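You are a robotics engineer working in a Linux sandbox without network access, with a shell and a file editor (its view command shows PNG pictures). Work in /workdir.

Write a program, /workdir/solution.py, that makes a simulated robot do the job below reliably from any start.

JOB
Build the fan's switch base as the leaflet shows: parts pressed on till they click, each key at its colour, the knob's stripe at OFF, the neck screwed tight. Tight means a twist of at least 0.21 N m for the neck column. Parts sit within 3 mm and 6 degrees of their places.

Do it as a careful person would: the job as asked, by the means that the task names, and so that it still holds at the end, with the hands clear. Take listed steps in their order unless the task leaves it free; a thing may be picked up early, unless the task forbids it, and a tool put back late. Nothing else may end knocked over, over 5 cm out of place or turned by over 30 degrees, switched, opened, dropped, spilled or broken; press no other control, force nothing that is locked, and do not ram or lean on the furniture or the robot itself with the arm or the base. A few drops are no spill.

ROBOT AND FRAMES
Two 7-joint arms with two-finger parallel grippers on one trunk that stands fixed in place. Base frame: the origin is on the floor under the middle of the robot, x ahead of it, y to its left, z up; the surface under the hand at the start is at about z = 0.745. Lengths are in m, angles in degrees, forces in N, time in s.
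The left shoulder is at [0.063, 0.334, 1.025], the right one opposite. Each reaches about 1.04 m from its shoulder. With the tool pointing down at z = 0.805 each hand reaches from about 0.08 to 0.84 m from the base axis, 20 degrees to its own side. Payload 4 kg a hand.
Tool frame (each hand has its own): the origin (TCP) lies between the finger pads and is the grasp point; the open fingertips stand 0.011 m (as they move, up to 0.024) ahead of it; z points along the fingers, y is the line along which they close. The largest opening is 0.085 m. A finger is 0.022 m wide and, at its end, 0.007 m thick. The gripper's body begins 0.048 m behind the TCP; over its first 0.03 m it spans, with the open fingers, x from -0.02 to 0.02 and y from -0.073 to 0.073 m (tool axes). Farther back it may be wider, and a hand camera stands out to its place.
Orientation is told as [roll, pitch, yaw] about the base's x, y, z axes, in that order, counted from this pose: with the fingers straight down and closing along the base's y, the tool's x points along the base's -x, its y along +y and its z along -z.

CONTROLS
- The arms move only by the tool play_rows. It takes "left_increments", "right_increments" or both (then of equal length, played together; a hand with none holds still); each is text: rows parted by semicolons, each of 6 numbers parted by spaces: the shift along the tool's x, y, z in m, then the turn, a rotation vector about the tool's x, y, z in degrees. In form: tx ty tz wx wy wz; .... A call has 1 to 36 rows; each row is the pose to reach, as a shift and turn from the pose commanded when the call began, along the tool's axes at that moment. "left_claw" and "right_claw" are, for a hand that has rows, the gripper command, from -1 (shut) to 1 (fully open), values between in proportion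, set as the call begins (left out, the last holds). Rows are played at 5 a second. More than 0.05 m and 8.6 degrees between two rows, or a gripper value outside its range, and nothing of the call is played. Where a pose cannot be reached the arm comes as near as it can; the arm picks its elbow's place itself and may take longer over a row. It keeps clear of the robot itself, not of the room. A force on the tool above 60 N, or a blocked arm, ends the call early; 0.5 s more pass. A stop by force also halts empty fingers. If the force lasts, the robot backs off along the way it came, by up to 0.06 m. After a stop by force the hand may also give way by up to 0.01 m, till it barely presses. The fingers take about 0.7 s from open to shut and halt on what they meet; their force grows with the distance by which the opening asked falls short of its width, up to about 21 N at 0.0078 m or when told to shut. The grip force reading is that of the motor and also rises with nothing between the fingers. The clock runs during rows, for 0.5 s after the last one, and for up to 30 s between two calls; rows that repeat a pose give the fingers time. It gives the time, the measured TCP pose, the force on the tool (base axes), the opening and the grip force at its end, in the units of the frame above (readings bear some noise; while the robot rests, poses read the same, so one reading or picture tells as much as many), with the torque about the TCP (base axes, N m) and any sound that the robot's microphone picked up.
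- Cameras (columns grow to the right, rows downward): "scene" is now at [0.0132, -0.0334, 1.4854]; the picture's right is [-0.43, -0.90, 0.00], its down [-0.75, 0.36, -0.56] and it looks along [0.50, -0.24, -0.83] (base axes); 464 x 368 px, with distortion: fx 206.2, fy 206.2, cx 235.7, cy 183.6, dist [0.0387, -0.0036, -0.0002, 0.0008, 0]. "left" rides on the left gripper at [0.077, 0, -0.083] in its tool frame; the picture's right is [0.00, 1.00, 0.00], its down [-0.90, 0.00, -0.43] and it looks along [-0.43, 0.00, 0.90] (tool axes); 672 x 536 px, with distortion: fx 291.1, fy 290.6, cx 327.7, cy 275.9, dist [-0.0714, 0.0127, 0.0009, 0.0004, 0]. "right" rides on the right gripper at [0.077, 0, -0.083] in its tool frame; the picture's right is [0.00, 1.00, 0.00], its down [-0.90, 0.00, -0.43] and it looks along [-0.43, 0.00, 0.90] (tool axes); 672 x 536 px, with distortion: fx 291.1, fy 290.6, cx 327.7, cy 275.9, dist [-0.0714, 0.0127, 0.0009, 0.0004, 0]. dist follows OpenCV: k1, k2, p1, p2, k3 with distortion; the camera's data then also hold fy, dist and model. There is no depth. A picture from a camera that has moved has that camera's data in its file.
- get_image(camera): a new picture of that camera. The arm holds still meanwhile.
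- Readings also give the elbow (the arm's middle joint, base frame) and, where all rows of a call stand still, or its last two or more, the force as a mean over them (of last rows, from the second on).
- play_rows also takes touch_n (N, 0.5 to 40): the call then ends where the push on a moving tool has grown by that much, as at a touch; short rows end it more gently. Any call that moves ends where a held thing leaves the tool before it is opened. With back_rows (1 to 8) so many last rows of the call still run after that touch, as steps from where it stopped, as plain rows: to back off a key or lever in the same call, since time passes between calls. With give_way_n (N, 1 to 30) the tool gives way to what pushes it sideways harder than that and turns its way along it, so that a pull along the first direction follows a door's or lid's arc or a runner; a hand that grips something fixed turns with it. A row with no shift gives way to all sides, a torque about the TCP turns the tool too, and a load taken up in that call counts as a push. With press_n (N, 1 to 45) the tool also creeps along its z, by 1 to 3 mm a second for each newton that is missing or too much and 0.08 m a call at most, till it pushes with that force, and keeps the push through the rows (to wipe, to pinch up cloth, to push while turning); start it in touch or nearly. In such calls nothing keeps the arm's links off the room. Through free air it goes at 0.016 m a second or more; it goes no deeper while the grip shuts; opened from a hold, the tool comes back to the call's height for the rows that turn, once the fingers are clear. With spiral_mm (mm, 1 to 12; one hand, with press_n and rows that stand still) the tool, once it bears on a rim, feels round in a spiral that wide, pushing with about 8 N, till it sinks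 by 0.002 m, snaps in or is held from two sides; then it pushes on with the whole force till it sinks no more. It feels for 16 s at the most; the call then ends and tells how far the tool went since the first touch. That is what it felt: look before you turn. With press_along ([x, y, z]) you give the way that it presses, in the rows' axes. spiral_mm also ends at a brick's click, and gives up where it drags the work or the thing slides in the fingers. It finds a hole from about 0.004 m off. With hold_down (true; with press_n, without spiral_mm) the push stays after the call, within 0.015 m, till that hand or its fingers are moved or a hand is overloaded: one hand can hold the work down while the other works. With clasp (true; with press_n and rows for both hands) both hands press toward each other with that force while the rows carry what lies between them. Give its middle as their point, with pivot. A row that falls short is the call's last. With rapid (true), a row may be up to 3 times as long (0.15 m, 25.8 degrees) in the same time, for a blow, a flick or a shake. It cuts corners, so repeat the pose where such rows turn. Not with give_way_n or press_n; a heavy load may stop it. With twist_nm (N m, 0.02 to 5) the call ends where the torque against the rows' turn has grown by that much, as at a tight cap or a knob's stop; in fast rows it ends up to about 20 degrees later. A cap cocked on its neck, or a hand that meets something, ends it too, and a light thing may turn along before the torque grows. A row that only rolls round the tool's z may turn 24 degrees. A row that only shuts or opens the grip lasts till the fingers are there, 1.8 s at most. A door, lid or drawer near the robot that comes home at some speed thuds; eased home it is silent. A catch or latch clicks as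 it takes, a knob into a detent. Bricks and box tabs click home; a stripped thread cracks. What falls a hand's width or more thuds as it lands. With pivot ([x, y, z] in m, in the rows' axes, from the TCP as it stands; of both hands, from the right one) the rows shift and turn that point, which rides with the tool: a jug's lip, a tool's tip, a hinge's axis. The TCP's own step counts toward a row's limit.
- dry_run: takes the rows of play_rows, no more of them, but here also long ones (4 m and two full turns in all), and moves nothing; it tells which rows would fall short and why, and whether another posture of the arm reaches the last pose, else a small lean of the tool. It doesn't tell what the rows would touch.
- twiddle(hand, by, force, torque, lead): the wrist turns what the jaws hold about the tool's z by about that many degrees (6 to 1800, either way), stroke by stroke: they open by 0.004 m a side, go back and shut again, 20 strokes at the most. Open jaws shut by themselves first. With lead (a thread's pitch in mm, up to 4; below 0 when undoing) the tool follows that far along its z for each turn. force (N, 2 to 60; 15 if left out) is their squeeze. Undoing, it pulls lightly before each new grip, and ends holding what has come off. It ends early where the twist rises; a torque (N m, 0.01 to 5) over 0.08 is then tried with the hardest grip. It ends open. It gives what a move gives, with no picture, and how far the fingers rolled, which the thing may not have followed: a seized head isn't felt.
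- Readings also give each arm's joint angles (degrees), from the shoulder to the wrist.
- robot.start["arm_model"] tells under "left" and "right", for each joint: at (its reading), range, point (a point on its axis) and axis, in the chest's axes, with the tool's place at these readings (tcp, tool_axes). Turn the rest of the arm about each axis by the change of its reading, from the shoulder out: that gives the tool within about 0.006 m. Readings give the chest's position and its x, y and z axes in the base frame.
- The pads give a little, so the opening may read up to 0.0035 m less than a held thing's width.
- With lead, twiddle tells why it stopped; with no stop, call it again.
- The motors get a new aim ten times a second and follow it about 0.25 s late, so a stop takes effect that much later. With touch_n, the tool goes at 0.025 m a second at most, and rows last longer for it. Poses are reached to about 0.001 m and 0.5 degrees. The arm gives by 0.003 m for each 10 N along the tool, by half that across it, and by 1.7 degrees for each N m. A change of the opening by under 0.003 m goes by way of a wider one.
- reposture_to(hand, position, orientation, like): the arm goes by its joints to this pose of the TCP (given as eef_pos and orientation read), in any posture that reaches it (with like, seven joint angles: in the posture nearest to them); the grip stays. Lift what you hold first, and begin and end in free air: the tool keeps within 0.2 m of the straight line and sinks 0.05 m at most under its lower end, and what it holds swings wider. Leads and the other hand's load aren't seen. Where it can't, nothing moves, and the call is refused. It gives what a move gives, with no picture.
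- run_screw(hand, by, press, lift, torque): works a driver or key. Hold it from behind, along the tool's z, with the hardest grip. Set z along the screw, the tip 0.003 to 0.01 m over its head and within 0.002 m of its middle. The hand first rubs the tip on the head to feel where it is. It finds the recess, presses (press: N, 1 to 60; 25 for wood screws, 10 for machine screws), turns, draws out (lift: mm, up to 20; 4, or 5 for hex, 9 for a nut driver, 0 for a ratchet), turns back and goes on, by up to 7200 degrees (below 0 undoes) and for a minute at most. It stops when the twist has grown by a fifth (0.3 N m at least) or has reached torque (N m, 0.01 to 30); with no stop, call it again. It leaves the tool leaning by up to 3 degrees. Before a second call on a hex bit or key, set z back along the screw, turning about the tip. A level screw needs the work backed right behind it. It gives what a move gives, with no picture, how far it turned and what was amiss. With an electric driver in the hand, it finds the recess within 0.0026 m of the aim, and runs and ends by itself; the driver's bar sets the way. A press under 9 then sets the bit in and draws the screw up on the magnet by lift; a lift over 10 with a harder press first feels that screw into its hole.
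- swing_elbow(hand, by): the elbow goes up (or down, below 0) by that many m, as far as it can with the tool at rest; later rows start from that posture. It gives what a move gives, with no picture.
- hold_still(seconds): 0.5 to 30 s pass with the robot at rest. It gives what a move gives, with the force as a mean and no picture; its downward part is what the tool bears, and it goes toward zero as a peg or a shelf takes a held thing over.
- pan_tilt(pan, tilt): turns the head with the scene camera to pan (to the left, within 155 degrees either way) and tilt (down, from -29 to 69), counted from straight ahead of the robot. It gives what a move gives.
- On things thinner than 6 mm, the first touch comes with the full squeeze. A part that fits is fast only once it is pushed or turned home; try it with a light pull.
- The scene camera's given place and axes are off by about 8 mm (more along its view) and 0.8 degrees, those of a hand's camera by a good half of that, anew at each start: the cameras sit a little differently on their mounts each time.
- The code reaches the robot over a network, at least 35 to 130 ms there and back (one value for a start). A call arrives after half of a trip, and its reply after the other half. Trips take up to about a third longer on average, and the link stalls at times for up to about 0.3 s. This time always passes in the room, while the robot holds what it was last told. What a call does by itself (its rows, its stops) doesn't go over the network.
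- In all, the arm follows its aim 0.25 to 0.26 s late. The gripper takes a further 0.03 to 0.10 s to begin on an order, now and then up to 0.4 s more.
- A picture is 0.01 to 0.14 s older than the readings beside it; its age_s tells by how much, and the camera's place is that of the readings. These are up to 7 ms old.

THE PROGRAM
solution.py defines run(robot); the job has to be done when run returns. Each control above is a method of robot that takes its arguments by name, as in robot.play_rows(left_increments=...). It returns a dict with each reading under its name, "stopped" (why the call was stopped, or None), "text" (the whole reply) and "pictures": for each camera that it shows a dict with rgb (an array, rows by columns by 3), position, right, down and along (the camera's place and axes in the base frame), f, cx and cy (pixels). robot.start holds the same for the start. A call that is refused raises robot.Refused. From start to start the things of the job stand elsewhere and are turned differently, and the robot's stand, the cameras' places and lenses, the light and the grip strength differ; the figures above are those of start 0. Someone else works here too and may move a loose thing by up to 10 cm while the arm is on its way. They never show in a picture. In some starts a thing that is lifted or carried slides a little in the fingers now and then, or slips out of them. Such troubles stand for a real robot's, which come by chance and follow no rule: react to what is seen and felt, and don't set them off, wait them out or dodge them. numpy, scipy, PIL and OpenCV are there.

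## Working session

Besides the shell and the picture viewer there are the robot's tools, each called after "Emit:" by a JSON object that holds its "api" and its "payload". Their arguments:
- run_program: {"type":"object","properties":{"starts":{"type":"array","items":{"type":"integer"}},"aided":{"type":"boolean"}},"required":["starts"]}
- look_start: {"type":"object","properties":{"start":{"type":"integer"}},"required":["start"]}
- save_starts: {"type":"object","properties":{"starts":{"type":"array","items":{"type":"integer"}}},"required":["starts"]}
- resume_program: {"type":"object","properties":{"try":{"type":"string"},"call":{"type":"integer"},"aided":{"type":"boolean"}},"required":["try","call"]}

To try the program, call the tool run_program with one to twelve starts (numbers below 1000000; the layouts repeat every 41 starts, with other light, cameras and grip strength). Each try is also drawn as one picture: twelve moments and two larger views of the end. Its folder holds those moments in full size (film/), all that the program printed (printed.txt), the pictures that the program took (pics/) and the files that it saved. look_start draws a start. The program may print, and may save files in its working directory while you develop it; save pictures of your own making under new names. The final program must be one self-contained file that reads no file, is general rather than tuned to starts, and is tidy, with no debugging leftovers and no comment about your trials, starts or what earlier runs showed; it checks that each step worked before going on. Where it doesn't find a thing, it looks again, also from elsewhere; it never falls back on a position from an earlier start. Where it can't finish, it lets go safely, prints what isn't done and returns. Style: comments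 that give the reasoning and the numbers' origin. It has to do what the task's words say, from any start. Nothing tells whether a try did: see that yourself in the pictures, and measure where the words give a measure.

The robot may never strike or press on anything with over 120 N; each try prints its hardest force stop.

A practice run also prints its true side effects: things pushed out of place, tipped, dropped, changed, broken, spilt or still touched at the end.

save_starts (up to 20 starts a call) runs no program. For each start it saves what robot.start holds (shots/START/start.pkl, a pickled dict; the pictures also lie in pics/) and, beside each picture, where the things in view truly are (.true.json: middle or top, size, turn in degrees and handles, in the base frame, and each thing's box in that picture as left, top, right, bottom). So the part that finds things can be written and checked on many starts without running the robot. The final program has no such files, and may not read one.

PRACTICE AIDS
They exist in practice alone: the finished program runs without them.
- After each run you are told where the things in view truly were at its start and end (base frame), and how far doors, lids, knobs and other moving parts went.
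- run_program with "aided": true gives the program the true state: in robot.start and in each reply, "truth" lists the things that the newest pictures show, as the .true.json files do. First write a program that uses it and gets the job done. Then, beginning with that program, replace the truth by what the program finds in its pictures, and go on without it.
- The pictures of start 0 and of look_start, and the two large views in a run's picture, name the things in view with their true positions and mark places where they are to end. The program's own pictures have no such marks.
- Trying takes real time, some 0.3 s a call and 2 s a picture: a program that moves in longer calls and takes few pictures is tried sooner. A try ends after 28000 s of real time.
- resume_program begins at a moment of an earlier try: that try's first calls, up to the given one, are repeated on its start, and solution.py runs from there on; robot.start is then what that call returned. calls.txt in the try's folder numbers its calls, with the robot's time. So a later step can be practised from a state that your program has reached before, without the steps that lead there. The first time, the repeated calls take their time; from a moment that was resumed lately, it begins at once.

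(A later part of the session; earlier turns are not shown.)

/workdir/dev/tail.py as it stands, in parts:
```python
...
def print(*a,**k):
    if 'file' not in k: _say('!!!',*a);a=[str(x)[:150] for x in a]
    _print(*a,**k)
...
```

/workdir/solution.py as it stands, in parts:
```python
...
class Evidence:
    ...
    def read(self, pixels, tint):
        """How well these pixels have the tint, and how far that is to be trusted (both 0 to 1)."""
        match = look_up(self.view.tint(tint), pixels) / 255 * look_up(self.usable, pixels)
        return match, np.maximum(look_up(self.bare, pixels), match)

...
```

View /workdir/dev/v.png

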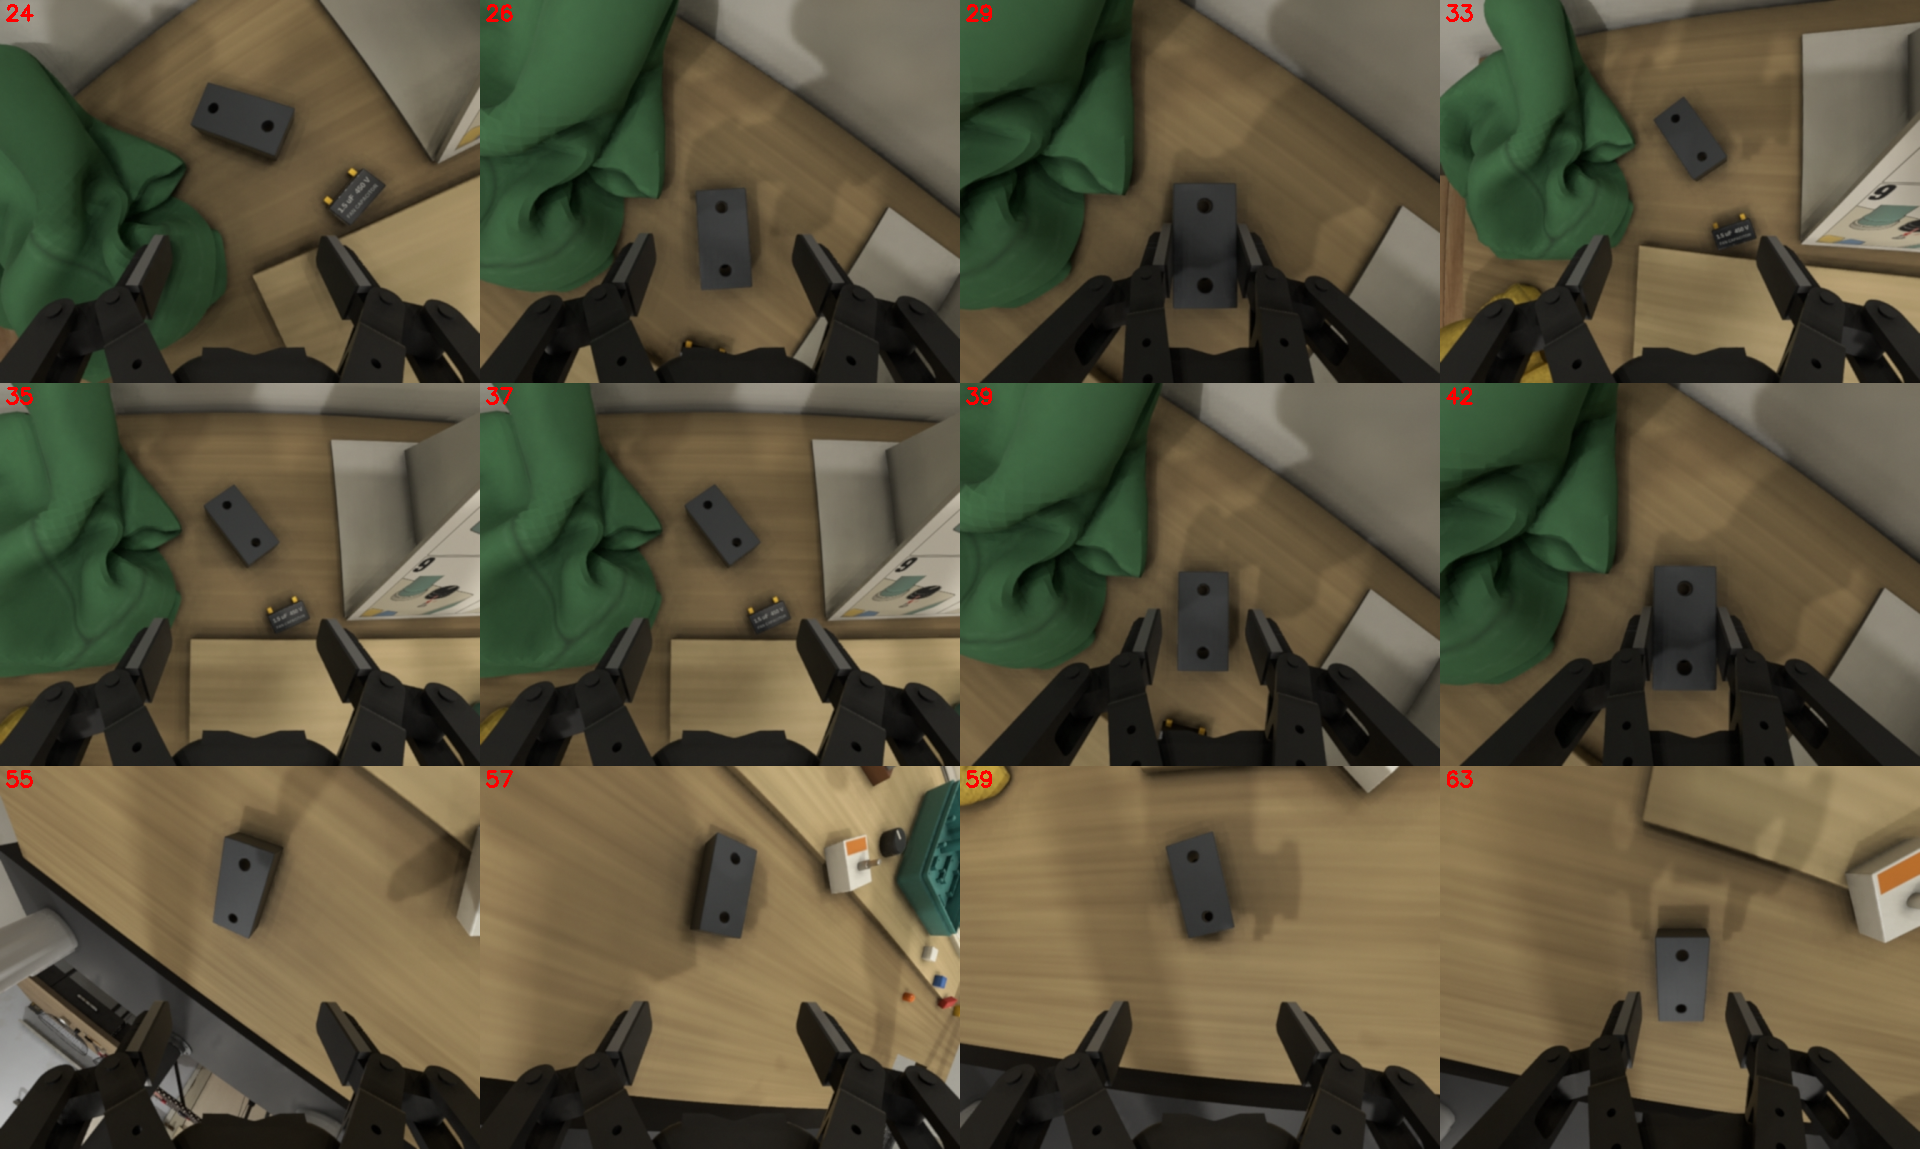

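Emit:
{"api": "run_program", "payload": {"starts": [185,186,187,188,189,190,191,192,193,194,195,196]}}

```text
start 185: the program ran to its end; ended at 594 s after 265 calls; force stops 0; side effects: none; picture: runs/048_start185/film.png
truly, at the start (base frame, m): iron ballast weight middle [0.722, -0.083, 0.765], turned 3.0 degrees; top panel middle [0.723, -0.54, 0.764], turned -12.0 degrees; capacitor middle [0.831, -0.237, 0.766], turned 130.0 degrees; key switch block middle [0.634, 0.056, 0.774], turned -125.0 degrees; clockwork timer middle [0.76, 0.027, 0.774], turned -168.0 degrees; neck column middle [0.519, -0.156, 0.787], turned 39.0 degrees; speed key middle [0.486, -0.474, 0.752], turned 14.0 degrees; speed key middle [0.58, -0.409, 0.761], turned 69.0 degrees; speed key middle [0.607, -0.672, 0.752], turned 133.0 degrees; speed key middle [0.555, -0.556, 0.752], turned 73.0 degrees; timer knob middle [0.59, -0.242, 0.762], turned -57.0 degrees; lamp lens middle [0.529, -0.269, 0.752], turned 72.0 degrees; yellow t-shirt middle [0.661, 0.258, 0.777], its own corners (two of the hem, then the upper outer ends) [[0.64, 0.315, 0.746], [0.687, 0.265, 0.746], [0.651, 0.152, 0.749], [0.625, 0.23, 0.746]], the middle of its top edge [0.628, 0.243, 0.804], 18% lying open
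truly, at the end (base frame, m): iron ballast weight middle [0.739, -0.235, 0.775], turned -90.0 degrees; top panel middle [0.713, -0.28, 0.794], turned -90.0 degrees; capacitor middle [0.711, -0.28, 0.776], turned 90.0 degrees; key switch block middle [0.671, -0.28, 0.785], turned -90.0 degrees; clockwork timer middle [0.734, -0.332, 0.786], turned -90.0 degrees; neck column middle [0.753, -0.28, 0.847], turned -173.0 degrees; speed key middle [0.668, -0.237, 0.805], turned 90.0 degrees; speed key middle [0.668, -0.266, 0.805], turned 90.0 degrees; speed key middle [0.668, -0.295, 0.805], turned 90.0 degrees; speed key middle [0.668, -0.324, 0.805], turned 91.0 degrees; timer knob middle [0.733, -0.336, 0.805], turned -90.0 degrees; lamp lens middle [0.733, -0.228, 0.801], turned 79.0 degrees; desk fan foot middle [0.713, -0.28, 0.785], turned -90.0 degrees; switch parts board middle [0.713, -0.28, 0.749], turned -90.0 degrees
The switch base is built.

start 186: the program ran to its end; ended at 709 s after 318 calls; force stops 0; side effects: none; picture: runs/048_start186/film.png
truly, at the start (base frame, m): iron ballast weight middle [0.531, -0.202, 0.765], turned 155.0 degrees; top panel middle [0.711, -0.495, 0.764], turned -90.0 degrees; capacitor middle [0.932, 0.019, 0.757], turned -61.0 degrees; key switch block middle [0.688, 0.017, 0.774], turned -115.0 degrees; clockwork timer middle [0.497, 0.023, 0.765], turned 100.0 degrees; neck column middle [0.569, 0.059, 0.796], turned 177.0 degrees; speed key middle [0.529, -0.593, 0.761], turned -111.0 degrees; speed key middle [0.588, -0.428, 0.761], turned -128.0 degrees; speed key middle [0.585, -0.647, 0.759], turned -53.0 degrees; speed key middle [0.519, -0.502, 0.76], turned 30.0 degrees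; timer knob middle [0.655, -0.095, 0.762], turned -17.0 degrees; lamp lens middle [0.606, -0.147, 0.761], turned 39.0 degrees; yellow t-shirt middle [0.611, 0.258, 0.777], its own corners (two of the hem, then the upper outer ends) [[0.59, 0.315, 0.746], [0.637, 0.265, 0.746], [0.601, 0.152, 0.749], [0.575, 0.23, 0.746]], the middle of its top edge [0.578, 0.243, 0.804], 18% lying open; desk fan foot middle [0.663, -0.28, 0.785], turned -90.0 degrees; switch parts board middle [0.663, -0.28, 0.749], turned -90.0 degrees
truly, at the end (base frame, m): top panel middle [0.664, -0.279, 0.794], turned -90.0 degrees; capacitor middle [0.661, -0.28, 0.776], turned -90.0 degrees; key switch block middle [0.621, -0.28, 0.785], turned -90.0 degrees; clockwork timer middle [0.683, -0.332, 0.785], turned -91.0 degrees; neck column middle [0.703, -0.28, 0.847], turned 143.0 degrees; speed key middle [0.618, -0.236, 0.805], turned -91.0 degrees; speed key middle [0.618, -0.265, 0.805], turned -90.0 degrees; speed key middle [0.618, -0.294, 0.805], turned -90.0 degrees; speed key middle [0.618, -0.323, 0.805], turned 89.0 degrees; timer knob middle [0.683, -0.336, 0.804], turned -91.0 degrees; lamp lens middle [0.684, -0.228, 0.801], turned 33.0 degrees; desk fan foot middle [0.663, -0.28, 0.785], turned -90.0 degrees; switch parts board middle [0.663, -0.28, 0.749], turned -90.0 degrees
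The switch base is built.

start 187: the program ran to its end; ended at 632 s after 284 calls; force stops 0; side effects: none; picture: runs/048_start187/film.png
truly, at the start (base frame, m): iron ballast weight middle [0.521, -0.439, 0.756], turned 160.0 degrees; top panel middle [0.761, -0.595, 0.764], turned -90.0 degrees; capacitor middle [0.897, -0.138, 0.757], turned -41.0 degrees; key switch block middle [0.693, -0.099, 0.774], turned 119.0 degrees; clockwork timer middle [0.808, -0.136, 0.774], turned 19.0 degrees; neck column middle [0.507, -0.079, 0.787], turned 92.0 degrees; speed key middle [0.517, -0.632, 0.752], turned 87.0 degrees; speed key middle [0.587, -0.503, 0.761], turned -30.0 degrees; speed key middle [0.566, -0.701, 0.759], turned -70.0 degrees; speed key middle [0.647, -0.59, 0.761], turned -146.0 degrees; timer knob middle [0.654, -0.253, 0.762], turned -118.0 degrees; lamp lens middle [0.552, -0.244, 0.752], turned -38.0 degrees; yellow t-shirt middle [0.661, 0.158, 0.777], its own corners (two of the hem, then the upper outer ends) [[0.64, 0.215, 0.746], [0.687, 0.165, 0.746], [0.651, 0.052, 0.749], [0.625, 0.13, 0.746]], the middle of its top edge [0.628, 0.143, 0.804], 18% lying open
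truly, at the end (base frame, m): iron ballast weight middle [0.74, -0.334, 0.775], turned 90.0 degrees; top panel middle [0.714, -0.38, 0.794], turned -90.0 degrees; capacitor middle [0.712, -0.38, 0.777], turned -90.0 degrees; key switch block middle [0.671, -0.38, 0.785], turned -90.0 degrees; clockwork timer middle [0.734, -0.432, 0.785], turned -89.0 degrees; neck column middle [0.753, -0.38, 0.847], turned -117.0 degrees; speed key middle [0.668, -0.337, 0.805], turned 91.0 degrees; speed key middle [0.668, -0.366, 0.805], turned -90.0 degrees; speed key middle [0.668, -0.395, 0.805], turned -89.0 degrees; speed key middle [0.668, -0.424, 0.805], turned -90.0 degrees; timer knob middle [0.734, -0.436, 0.804], turned -89.0 degrees; lamp lens middle [0.733, -0.328, 0.801], turned -65.0 degrees; desk fan foot middle [0.713, -0.38, 0.785], turned -90.0 degrees; switch parts board middle [0.713, -0.38, 0.749], turned -90.0 degrees
The switch base is built.

start 188: the program ran to its end; ended at 742 s after 319 calls; force stops 0; side effects: none; picture: runs/048_start188/film.png
truly, at the start (base frame, m): iron ballast weight middle [0.557, -0.093, 0.765], turned 55.0 degrees; top panel middle [0.661, -0.495, 0.764], turned -90.0 degrees; capacitor middle [0.486, 0.033, 0.766], turned -30.0 degrees; key switch block middle [0.457, -0.104, 0.772], turned -113.0 degrees; clockwork timer middle [0.735, 0.052, 0.774], turned 157.0 degrees; neck column middle [0.657, 0.133, 0.787], turned -56.0 degrees; speed key middle [0.484, -0.523, 0.761], turned 17.0 degrees; speed key middle [0.497, -0.357, 0.761], turned 87.0 degrees; speed key middle [0.566, -0.622, 0.761], turned 59.0 degrees; speed key middle [0.553, -0.505, 0.761], turned 105.0 degrees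; timer knob middle [0.724, -0.066, 0.762], turned 53.0 degrees; lamp lens middle [0.63, -0.035, 0.761], turned -161.0 degrees; desk fan foot middle [0.613, -0.28, 0.785], turned -90.0 degrees; switch parts board middle [0.613, -0.28, 0.749], turned -90.0 degrees
truly, at the end (base frame, m): iron ballast weight middle [0.638, -0.235, 0.775], turned 89.0 degrees; top panel middle [0.611, -0.281, 0.794], turned -90.0 degrees; capacitor middle [0.61, -0.281, 0.776], turned -90.0 degrees; key switch block middle [0.57, -0.281, 0.785], turned -90.0 degrees; clockwork timer middle [0.631, -0.333, 0.785], turned -90.0 degrees; neck column middle [0.652, -0.281, 0.847], turned -94.0 degrees; speed key middle [0.566, -0.238, 0.805], turned 90.0 degrees; speed key middle [0.566, -0.267, 0.805], turned 90.0 degrees; speed key middle [0.567, -0.296, 0.805], turned 90.0 degrees; speed key middle [0.567, -0.325, 0.805], turned 90.0 degrees; timer knob middle [0.631, -0.338, 0.804], turned -90.0 degrees; lamp lens middle [0.631, -0.229, 0.801], turned -166.0 degrees; desk fan foot middle [0.612, -0.281, 0.785], turned -90.0 degrees; switch parts board middle [0.613, -0.28, 0.749], turned -90.0 degrees; yellow t-shirt middle [0.561, 0.258, 0.777], its own corners (two of the hem, then the upper outer ends) [[0.54, 0.315, 0.746], [0.587, 0.265, 0.746], [0.551, 0.152, 0.749], [0.525, 0.23, 0.746]], the middle of its top edge [0.528, 0.243, 0.804], 18% lying open
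neck: it slipped out of the fingers
The switch base is built.

start 189: the program ran to its end; ended at 673 s after 300 calls; force stops 0; side effects: none; picture: runs/048_start189/film.png
truly, at the start (base frame, m): iron ballast weight middle [0.508, -0.071, 0.762], turned 163.0 degrees; top panel middle [0.711, -0.495, 0.764], turned -90.0 degrees; capacitor middle [0.709, -0.136, 0.766], turned -41.0 degrees; key switch block middle [0.884, 0.024, 0.765], turned -103.0 degrees; clockwork timer middle [0.615, 0.017, 0.774], turned -13.0 degrees; neck column middle [0.672, 0.143, 0.76], turned -170.0 degrees; speed key middle [0.46, -0.489, 0.752], turned 31.0 degrees; speed key middle [0.516, -0.352, 0.758], turned 171.0 degrees; speed key middle [0.546, -0.567, 0.761], turned -56.0 degrees; speed key middle [0.541, -0.509, 0.761], turned -170.0 degrees; timer knob middle [0.474, -0.192, 0.753], turned 110.0 degrees; lamp lens middle [0.685, 0.023, 0.761], turned -104.0 degrees; desk fan foot middle [0.663, -0.28, 0.785], turned -90.0 degrees; yellow t-shirt middle [0.611, 0.258, 0.777], its own corners (two of the hem, then the upper outer ends) [[0.59, 0.315, 0.746], [0.637, 0.265, 0.746], [0.602, 0.151, 0.749], [0.575, 0.23, 0.746]], the middle of its top edge [0.578, 0.243, 0.804], 18% lying open; switch parts board middle [0.663, -0.28, 0.749], turned -90.0 degrees
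truly, at the end (base frame, m): iron ballast weight middle [0.688, -0.234, 0.775], turned 90.0 degrees; top panel middle [0.663, -0.279, 0.794], turned -90.0 degrees; capacitor middle [0.66, -0.28, 0.776], turned -90.0 degrees; key switch block middle [0.62, -0.28, 0.785], turned -90.0 degrees; clockwork timer middle [0.682, -0.332, 0.785], turned -90.0 degrees; neck column middle [0.702, -0.28, 0.847], turned 93.0 degrees; speed key middle [0.617, -0.237, 0.805], turned 91.0 degrees; speed key middle [0.617, -0.266, 0.805], turned 90.0 degrees; speed key middle [0.617, -0.295, 0.805], turned -89.0 degrees; speed key middle [0.617, -0.324, 0.805], turned -90.0 degrees; timer knob middle [0.682, -0.336, 0.804], turned -90.0 degrees; lamp lens middle [0.682, -0.227, 0.801], turned -112.0 degrees; desk fan foot middle [0.662, -0.28, 0.785], turned -90.0 degrees; switch parts board middle [0.663, -0.28, 0.749], turned -90.0 degrees
The switch base is built.

start 190: the program ran to its end; ended at 761 s after 364 calls; force stops 0; side effects: none; picture: runs/048_start190/film.png
truly, at the start (base frame, m): iron ballast weight middle [0.561, 0.107, 0.756], turned 93.0 degrees; top panel middle [0.66, -0.551, 0.764], turned -91.0 degrees; capacitor middle [0.786, -0.026, 0.757], turned 100.0 degrees; key switch block middle [0.554, -0.017, 0.774], turned 148.0 degrees; clockwork timer middle [0.641, -0.12, 0.774], turned -103.0 degrees; neck column middle [0.442, -0.007, 0.787], turned -121.0 degrees; speed key middle [0.465, -0.546, 0.758], turned -69.0 degrees; speed key middle [0.653, -0.407, 0.761], turned 4.0 degrees; speed key middle [0.401, -0.504, 0.752], turned 77.0 degrees; speed key middle [0.507, -0.466, 0.761], turned 101.0 degrees;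 timer knob middle [0.493, -0.12, 0.762], turned -120.0 degrees; lamp lens middle [0.422, -0.276, 0.753], turned -82.0 degrees; desk fan foot middle [0.613, -0.28, 0.785], turned -90.0 degrees; switch parts board middle [0.613, -0.28, 0.749], turned -90.0 degrees; yellow t-shirt middle [0.561, 0.258, 0.777], its own corners (two of the hem, then the upper outer ends) [[0.54, 0.315, 0.746], [0.587, 0.265, 0.746], [0.551, 0.152, 0.749], [0.525, 0.23, 0.746]], the middle of its top edge [0.528, 0.243, 0.804], 18% lying open; switch base leaflet middle [0.871, -0.284, 0.878], turned -90.0 degrees
truly, at the end (base frame, m): iron ballast weight middle [0.639, -0.234, 0.775], turned 90.0 degrees; top panel middle [0.613, -0.28, 0.794], turned -90.0 degrees; capacitor middle [0.611, -0.28, 0.777], turned 91.0 degrees; key switch block middle [0.571, -0.28, 0.785], turned -90.0 degrees; clockwork timer middle [0.633, -0.332, 0.785], turned -90.0 degrees; neck column middle [0.653, -0.28, 0.847], turned -161.0 degrees; speed key middle [0.568, -0.237, 0.805], turned -90.0 degrees; speed key middle [0.568, -0.266, 0.805], turned 91.0 degrees; speed key middle [0.568, -0.295, 0.805], turned 90.0 degrees; speed key middle [0.568, -0.324, 0.805], turned 90.0 degrees; timer knob middle [0.633, -0.336, 0.804], turned -89.0 degrees; lamp lens middle [0.633, -0.228, 0.801], turned 136.0 degrees; desk fan foot middle [0.613, -0.28, 0.785], turned -90.0 degrees; switch parts board middle [0.613, -0.28, 0.749], turned -90.0 degrees; yellow t-shirt middle [0.561, 0.258, 0.777], its own corners (two of the hem, then the upper outer ends) [[0.54, 0.315, 0.746], [0.587, 0.265, 0.746], [0.551, 0.152, 0.749], [0.525, 0.23, 0.746]], the middle of its top edge [0.528, 0.243, 0.804], 18% lying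 open
blue key: it slipped out of the fingers
The switch base is built.

start 191: the program ran to its end; ended at 746 s after 329 calls; force stops 0; side effects: none; picture: runs/048_start191/film.png
truly, at the start (base frame, m): iron ballast weight middle [0.864, -0.005, 0.762], turned 170.0 degrees; top panel middle [0.761, -0.495, 0.764], turned -90.0 degrees; capacitor middle [0.675, 0.076, 0.766], turned -68.0 degrees; key switch block middle [0.634, -0.139, 0.774], turned 23.0 degrees; clockwork timer middle [0.694, -0.061, 0.774], turned 61.0 degrees; neck column middle [0.598, 0.025, 0.796], turned 125.0 degrees; speed key middle [0.628, -0.576, 0.761], turned 95.0 degrees; speed key middle [0.51, -0.353, 0.752], turned -2.0 degrees; speed key middle [0.463, -0.421, 0.752], turned 134.0 degrees; timer knob middle [0.758, -0.062, 0.762], turned 49.0 degrees; lamp lens middle [0.576, -0.046, 0.761], turned -114.0 degrees; yellow t-shirt middle [0.661, 0.258, 0.777], its own corners (two of the hem, then the upper outer ends) [[0.64, 0.315, 0.746], [0.687, 0.265, 0.746], [0.651, 0.152, 0.749], [0.625, 0.23, 0.746]], the middle of its top edge [0.628, 0.243, 0.804], 18% lying open; desk fan foot middle [0.713, -0.28, 0.785], turned -90.0 degrees; switch parts board middle [0.713, -0.28, 0.749], turned -90.0 degrees
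truly, at the end (base frame, m): iron ballast weight middle [0.739, -0.234, 0.775], turned 90.0 degrees; top panel middle [0.714, -0.28, 0.794], turned -90.0 degrees; capacitor middle [0.711, -0.28, 0.776], turned -90.0 degrees; clockwork timer middle [0.733, -0.332, 0.785], turned -90.0 degrees; neck column middle [0.753, -0.28, 0.847], turned 122.0 degrees; speed key middle [0.668, -0.236, 0.805], turned 90.0 degrees; speed key middle [0.668, -0.265, 0.805], turned 90.0 degrees; speed key middle [0.668, -0.294, 0.805], turned -90.0 degrees; speed key middle [0.668, -0.323, 0.805], turned 89.0 degrees; timer knob middle [0.733, -0.336, 0.804], turned -90.0 degrees; desk fan foot middle [0.713, -0.28, 0.785], turned -90.0 degrees; switch parts board middle [0.713, -0.28, 0.749], turned -90.0 degrees
truly, parts that move: white mailer left inner wall turns from 90 (shut) to 0 (open) degrees: 0 at the start, 0 to 0 on the way, 0 at the end
lens: it is no longer where it was
The switch base is built.

start 192: the program ran to its end; ended at 650 s after 294 calls; force stops 0; side effects: none; picture: runs/048_start192/film.png
truly, at the start (base frame, m): iron ballast weight middle [0.813, -0.018, 0.765], turned -9.0 degrees; top panel middle [0.672, -0.646, 0.764], turned -97.0 degrees; capacitor middle [0.521, -0.116, 0.757], turned -44.0 degrees; key switch block middle [0.728, -0.034, 0.774], turned -113.0 degrees; clockwork timer middle [0.688, 0.069, 0.774], turned 19.0 degrees; neck column middle [0.518, -0.192, 0.787], turned 8.0 degrees; speed key middle [0.482, -0.515, 0.752], turned 131.0 degrees; speed key middle [0.577, -0.335, 0.761], turned 110.0 degrees; speed key middle [0.482, -0.582, 0.752], turned 18.0 degrees; speed key middle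 [0.565, -0.445, 0.758], turned 151.0 degrees; timer knob middle [0.52, 0.007, 0.753], turned 94.0 degrees; lamp lens middle [0.53, -0.248, 0.752], turned 30.0 degrees; desk fan foot middle [0.713, -0.28, 0.785], turned -90.0 degrees; switch parts board middle [0.713, -0.28, 0.749], turned -90.0 degrees; yellow t-shirt middle [0.661, 0.258, 0.777], its own corners (two of the hem, then the upper outer ends) [[0.64, 0.315, 0.746], [0.687, 0.265, 0.746], [0.651, 0.152, 0.749], [0.625, 0.23, 0.746]], the middle of its top edge [0.628, 0.243, 0.804], 18% lying open
truly, at the end (base frame, m): iron ballast weight middle [0.74, -0.235, 0.775], turned -90.0 degrees; top panel middle [0.714, -0.28, 0.794], turned -90.0 degrees; capacitor middle [0.712, -0.28, 0.776], turned -90.0 degrees; key switch block middle [0.671, -0.28, 0.785], turned -90.0 degrees; clockwork timer middle [0.734, -0.332, 0.785], turned -90.0 degrees; neck column middle [0.753, -0.28, 0.847], turned 86.0 degrees; speed key middle [0.669, -0.237, 0.805], turned 89.0 degrees; speed key middle [0.668, -0.266, 0.805], turned 90.0 degrees; speed key middle [0.668, -0.295, 0.805], turned 90.0 degrees; speed key middle [0.668, -0.324, 0.805], turned -90.0 degrees; timer knob middle [0.734, -0.336, 0.804], turned -90.0 degrees; lamp lens middle [0.734, -0.228, 0.801], turned 37.0 degrees; desk fan foot middle [0.713, -0.28, 0.785], turned -90.0 degrees; switch parts board middle [0.713, -0.28, 0.749], turned -90.0 degrees
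The switch base is built.

start 193: the program ran to its end; ended at 622 s after 275 calls; force stops 0; side effects: none; picture: runs/048_start193/film.png
truly, at the start (base frame, m): iron ballast weight middle [0.767, -0.019, 0.762], turned -22.0 degrees; top panel middle [0.673, -0.602, 0.764], turned -97.0 degrees; capacitor middle [0.535, 0.071, 0.766], turned 173.0 degrees; key switch block middle [0.505, 0.029, 0.774], turned 173.0 degrees; clockwork timer middle [0.606, 0.1, 0.77], turned 14.0 degrees; neck column middle [0.347, -0.22, 0.787], turned 58.0 degrees; speed key middle [0.537, -0.532, 0.761], turned -116.0 degrees; speed key middle [0.425, -0.371, 0.752], turned 76.0 degrees; speed key middle [0.55, -0.68, 0.752], turned 165.0 degrees; speed key middle [0.548, -0.474, 0.761], turned -143.0 degrees; timer knob middle [0.569, -0.122, 0.762], turned 167.0 degrees; lamp lens middle [0.637, -0.083, 0.761], turned -107.0 degrees; yellow t-shirt middle [0.561, 0.258, 0.777], its own corners (two of the hem, then the upper outer ends) [[0.54, 0.315, 0.746], [0.587, 0.265, 0.746], [0.551, 0.152, 0.749], [0.525, 0.23, 0.746]], the middle of its top edge [0.528, 0.243, 0.804], 18% lying open; desk fan foot middle [0.613, -0.28, 0.785], turned -90.0 degrees; switch parts board middle [0.613, -0.28, 0.749], turned -90.0 degrees
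truly, at the end (base frame, m): iron ballast weight middle [0.637, -0.236, 0.775], turned -90.0 degrees; top panel middle [0.612, -0.282, 0.794], turned -90.0 degrees; capacitor middle [0.61, -0.282, 0.776], turned 90.0 degrees; key switch block middle [0.57, -0.282, 0.785], turned -90.0 degrees; clockwork timer middle [0.632, -0.334, 0.785], turned -90.0 degrees; neck column middle [0.652, -0.282, 0.847], turned -168.0 degrees; speed key middle [0.567, -0.239, 0.805], turned -90.0 degrees; speed key middle [0.567, -0.268, 0.805], turned 90.0 degrees; speed key middle [0.567, -0.297, 0.805], turned -89.0 degrees; speed key middle [0.567, -0.326, 0.805], turned -90.0 degrees; timer knob middle [0.632, -0.338, 0.804], turned -90.0 degrees; lamp lens middle [0.632, -0.229, 0.801], turned -135.0 degrees; desk fan foot middle [0.612, -0.282, 0.785], turned -90.0 degrees; switch parts board middle [0.613, -0.28, 0.749], turned -90.0 degrees; yellow t-shirt middle [0.561, 0.258, 0.777], its own corners (two of the hem, then the upper outer ends) [[0.54, 0.315, 0.746], [0.587, 0.265, 0.746], [0.551, 0.152, 0.749], [0.525, 0.23, 0.746]], the middle of its top edge [0.528, 0.243, 0.804], 18% lying open
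red key: it is no longer where it was
The switch base is built.

start 194: the program ran to its end; ended at 747 s after 348 calls; force stops 0; side effects: none; picture: runs/048_start194/film.png
truly, at the start (base frame, m): iron ballast weight middle [0.583, -0.202, 0.765], turned 35.0 degrees; top panel middle [0.789, -0.591, 0.763], turned 6.0 degrees; capacitor middle [0.746, 0.106, 0.751], turned -41.0 degrees; key switch block middle [0.725, -0.14, 0.774], turned 16.0 degrees; clockwork timer middle [0.961, 0.002, 0.765], turned 84.0 degrees; neck column middle [0.58, -0.01, 0.796], turned -108.0 degrees; speed key middle [0.485, -0.51, 0.752], turned 77.0 degrees; speed key middle [0.576, -0.431, 0.761], turned -7.0 degrees; speed key middle [0.607, -0.633, 0.761], turned 42.0 degrees; speed key middle [0.675, -0.461, 0.761], turned 129.0 degrees; timer knob middle [0.521, -0.126, 0.753], turned -118.0 degrees; lamp lens middle [0.75, 0.035, 0.761], turned 82.0 degrees
truly, at the end (base frame, m): iron ballast weight middle [0.74, -0.234, 0.775], turned -90.0 degrees; top panel middle [0.713, -0.28, 0.794], turned -90.0 degrees; capacitor middle [0.712, -0.28, 0.776], turned -90.0 degrees; key switch block middle [0.671, -0.28, 0.785], turned -90.0 degrees; clockwork timer middle [0.733, -0.332, 0.785], turned -90.0 degrees; neck column middle [0.753, -0.28, 0.847], turned -149.0 degrees; speed key middle [0.668, -0.237, 0.805], turned 90.0 degrees; speed key middle [0.668, -0.266, 0.805], turned 89.0 degrees; speed key middle [0.668, -0.295, 0.805], turned 90.0 degrees; speed key middle [0.668, -0.324, 0.805], turned 90.0 degrees; timer knob middle [0.733, -0.336, 0.804], turned -90.0 degrees; lamp lens middle [0.734, -0.228, 0.801], turned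 47.0 degrees; desk fan foot middle [0.713, -0.28, 0.785], turned -90.0 degrees; switch parts board middle [0.713, -0.28, 0.749], turned -90.0 degrees
red key: it is no longer where it was
The switch base is built.

start 195: the program ran to its end; ended at 717 s after 341 calls; force stops 0; side effects: none; picture: runs/048_start195/film.png
truly, at the start (base frame, m): iron ballast weight middle [0.658, -0.111, 0.765], turned 30.0 degrees; top panel middle [0.711, -0.545, 0.764], turned -90.0 degrees; capacitor middle [0.79, -0.341, 0.766], turned -118.0 degrees; key switch block middle [0.498, -0.276, 0.772], turned -39.0 degrees; clockwork timer middle [0.691, -0.002, 0.774], turned 66.0 degrees; neck column middle [0.841, -0.055, 0.787], turned -141.0 degrees; speed key middle [0.505, -0.589, 0.756], turned 8.0 degrees; speed key middle [0.491, -0.45, 0.752], turned -139.0 degrees; speed key middle [0.484, -0.718, 0.752], turned -76.0 degrees; speed key middle [0.435, -0.493, 0.752], turned -61.0 degrees; timer knob middle [0.646, -0.189, 0.762], turned 49.0 degrees; lamp lens middle [0.608, -0.048, 0.761], turned 17.0 degrees
truly, at the end (base frame, m): iron ballast weight middle [0.69, -0.285, 0.775], turned -90.0 degrees; top panel middle [0.663, -0.33, 0.794], turned -90.0 degrees; key switch block middle [0.621, -0.33, 0.785], turned -90.0 degrees; clockwork timer middle [0.683, -0.382, 0.785], turned -91.0 degrees; neck column middle [0.703, -0.33, 0.847], turned -154.0 degrees; speed key middle [0.618, -0.287, 0.805], turned -90.0 degrees; speed key middle [0.618, -0.316, 0.805], turned -90.0 degrees; speed key middle [0.618, -0.345, 0.805], turned -90.0 degrees; speed key middle [0.618, -0.374, 0.805], turned -90.0 degrees; timer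 knob middle [0.683, -0.386, 0.805], turned -90.0 degrees; lamp lens middle [0.684, -0.278, 0.801], turned -1.0 degrees; desk fan foot middle [0.663, -0.33, 0.785], turned -90.0 degrees; switch parts board middle [0.663, -0.33, 0.749], turned -90.0 degrees
red key: it is no longer where it was
The switch base is built.

start 196: the program ran to its end; ended at 719 s after 333 calls; force stops 0; side effects: none; picture: runs/048_start196/film.png
truly, at the start (base frame, m): iron ballast weight middle [0.557, 0.03, 0.762], turned 63.0 degrees; top panel middle [0.761, -0.495, 0.764], turned -90.0 degrees; capacitor middle [0.748, -0.08, 0.766], turned -66.0 degrees; key switch block middle [0.522, -0.077, 0.765], turned -90.0 degrees; clockwork timer middle [0.82, -0.01, 0.774], turned -112.0 degrees; neck column middle [0.574, -0.169, 0.796], turned 158.0 degrees; speed key middle [0.634, -0.513, 0.761], turned 99.0 degrees; speed key middle [0.602, -0.379, 0.761], turned -12.0 degrees; speed key middle [0.574, -0.645, 0.758], turned 157.0 degrees; speed key middle [0.546, -0.449, 0.752], turned -99.0 degrees; timer knob middle [0.813, -0.144, 0.762], turned -169.0 degrees; lamp lens middle [0.511, -0.272, 0.752], turned 167.0 degrees; desk fan foot middle [0.713, -0.28, 0.785], turned -90.0 degrees; switch parts board middle [0.713, -0.28, 0.749], turned -90.0 degrees
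truly, at the end (base frame, m): iron ballast weight middle [0.736, -0.235, 0.775], turned 90.0 degrees; top panel middle [0.711, -0.281, 0.794], turned -89.0 degrees; capacitor middle [0.709, -0.281, 0.776], turned -89.0 degrees; key switch block middle [0.669, -0.282, 0.785], turned -89.0 degrees; clockwork timer middle [0.731, -0.333, 0.785], turned -89.0 degrees; neck column middle [0.751, -0.281, 0.847], turned 116.0 degrees; speed key middle [0.665, -0.239, 0.805], turned 91.0 degrees; speed key middle [0.665, -0.268, 0.805], turned -89.0 degrees; speed key middle [0.666, -0.297, 0.805], turned 90.0 degrees; speed key middle [0.666, -0.326, 0.805], turned -89.0 degrees; timer knob middle [0.732, -0.337, 0.804], turned -89.0 degrees; lamp lens middle [0.73, -0.229, 0.801], turned 177.0 degrees; desk fan foot middle [0.711, -0.281, 0.785], turned -89.0 degrees; switch parts board middle [0.713, -0.28, 0.749], turned -90.0 degrees
The switch base is built.
```

```bash
cd /workdir; cmp solution.py dev/bak/solution_047.py && cmp solution.py runs/048_start196/solution.py && echo "solution.py is the tested file"; grep -n "open(\|pickle\|imwrite\|truth\|trial" solution.py; grep -c slipped runs/04[78]_*/printed.txt | grep -v ":0"; grep -L "is built" runs/04[78]_*/printed.txt; python - <<'E'
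import glob,cv2,numpy as np
ims=[]
for r in sorted(glob.glob('/workdir/runs/048_*')):
    a=cv2.imread(sorted(glob.glob(f'{r}/film/*'))[-1])
    hsv=cv2.cvtColor(a,cv2.COLOR_BGR2HSV);m=((hsv[...,0]>100)&(hsv[...,0]<120)&(hsv[...,1]>110)&(hsv[...,2]>70));m[:100]=0;m[280:]=0;m[:,:220]=0;m[:,450:]=0
    n,l,s,c=cv2.connectedComponentsWithStats(m.astype(np.uint8));i=1+s[1:,4].argmax();x,y=c[i].astype(int)
    b=cv2.resize(a[y-50:y+30,x-60:x+40],(360,288),interpolation=cv2.INTER_CUBIC);cv2.putText(b,r[-3:],(5,25),0,0.8,(0,0,255),2);ims.append(b)
cv2.imwrite('/workdir/dev/v.png',np.vstack([np.hstack(ims[i:i+4]) for i in (0,4,8)]))
E
```

```text
solution.py is the tested file
runs/047_start173/printed.txt:4
runs/047_start174/printed.txt:1
runs/047_start177/printed.txt:1
runs/047_start179/printed.txt:1
runs/047_start181/printed.txt:1
runs/048_start188/printed.txt:1
runs/048_start190/printed.txt:1
```

View /workdir/dev/v.png

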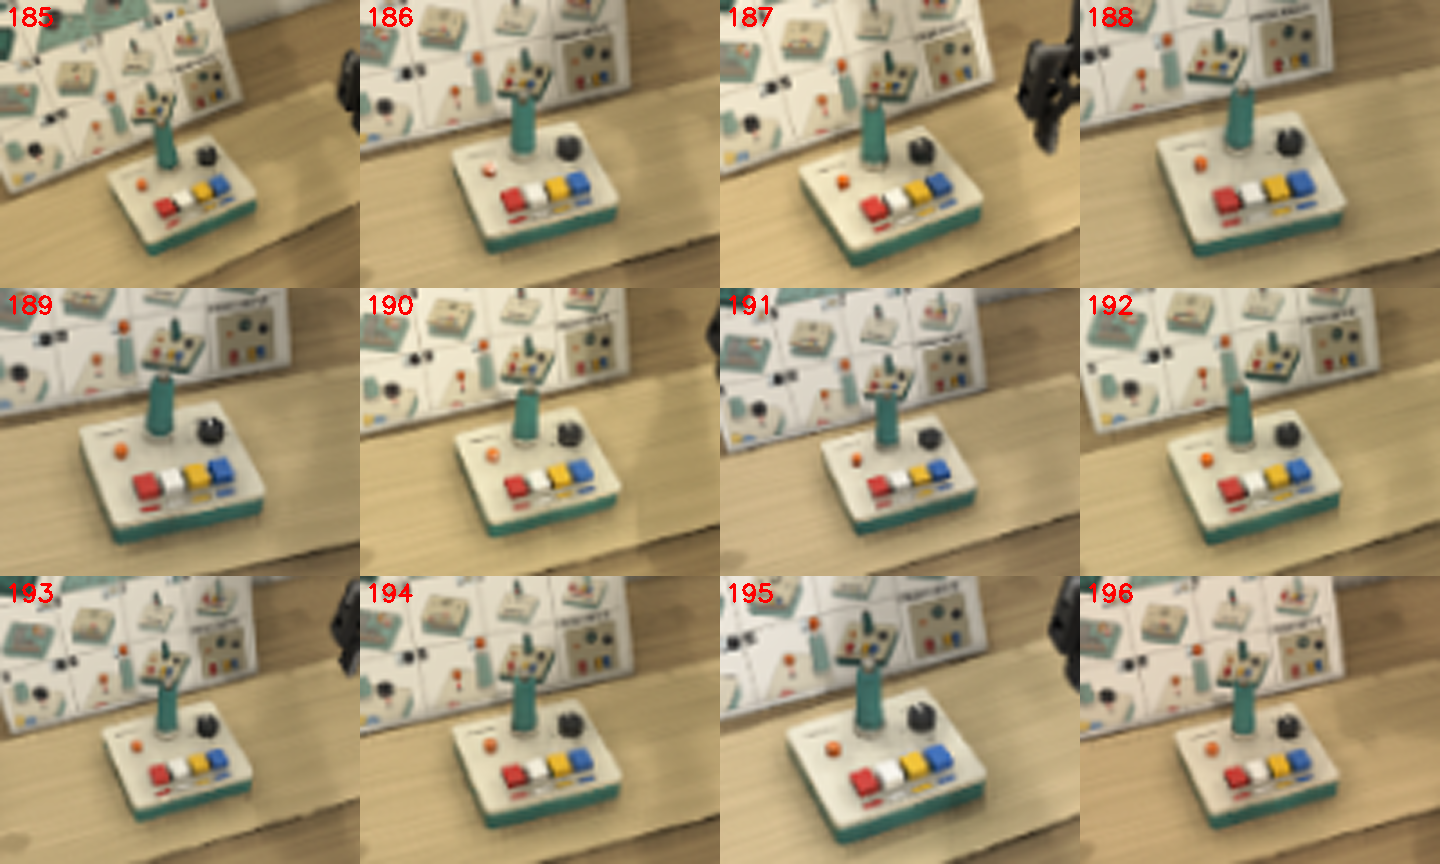

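```bash
cd /workdir && cmp solution.py dev/bak/solution_047.py && echo identical && python3 -c "import ast;ast.parse(open('solution.py').read());print('parses')" && wc -l solution.py && grep -nE "open\(|pickle|truth|imread|imwrite|np\.load|np\.save" solution.py
```

```text
identical
parses
2167 solution.py
```

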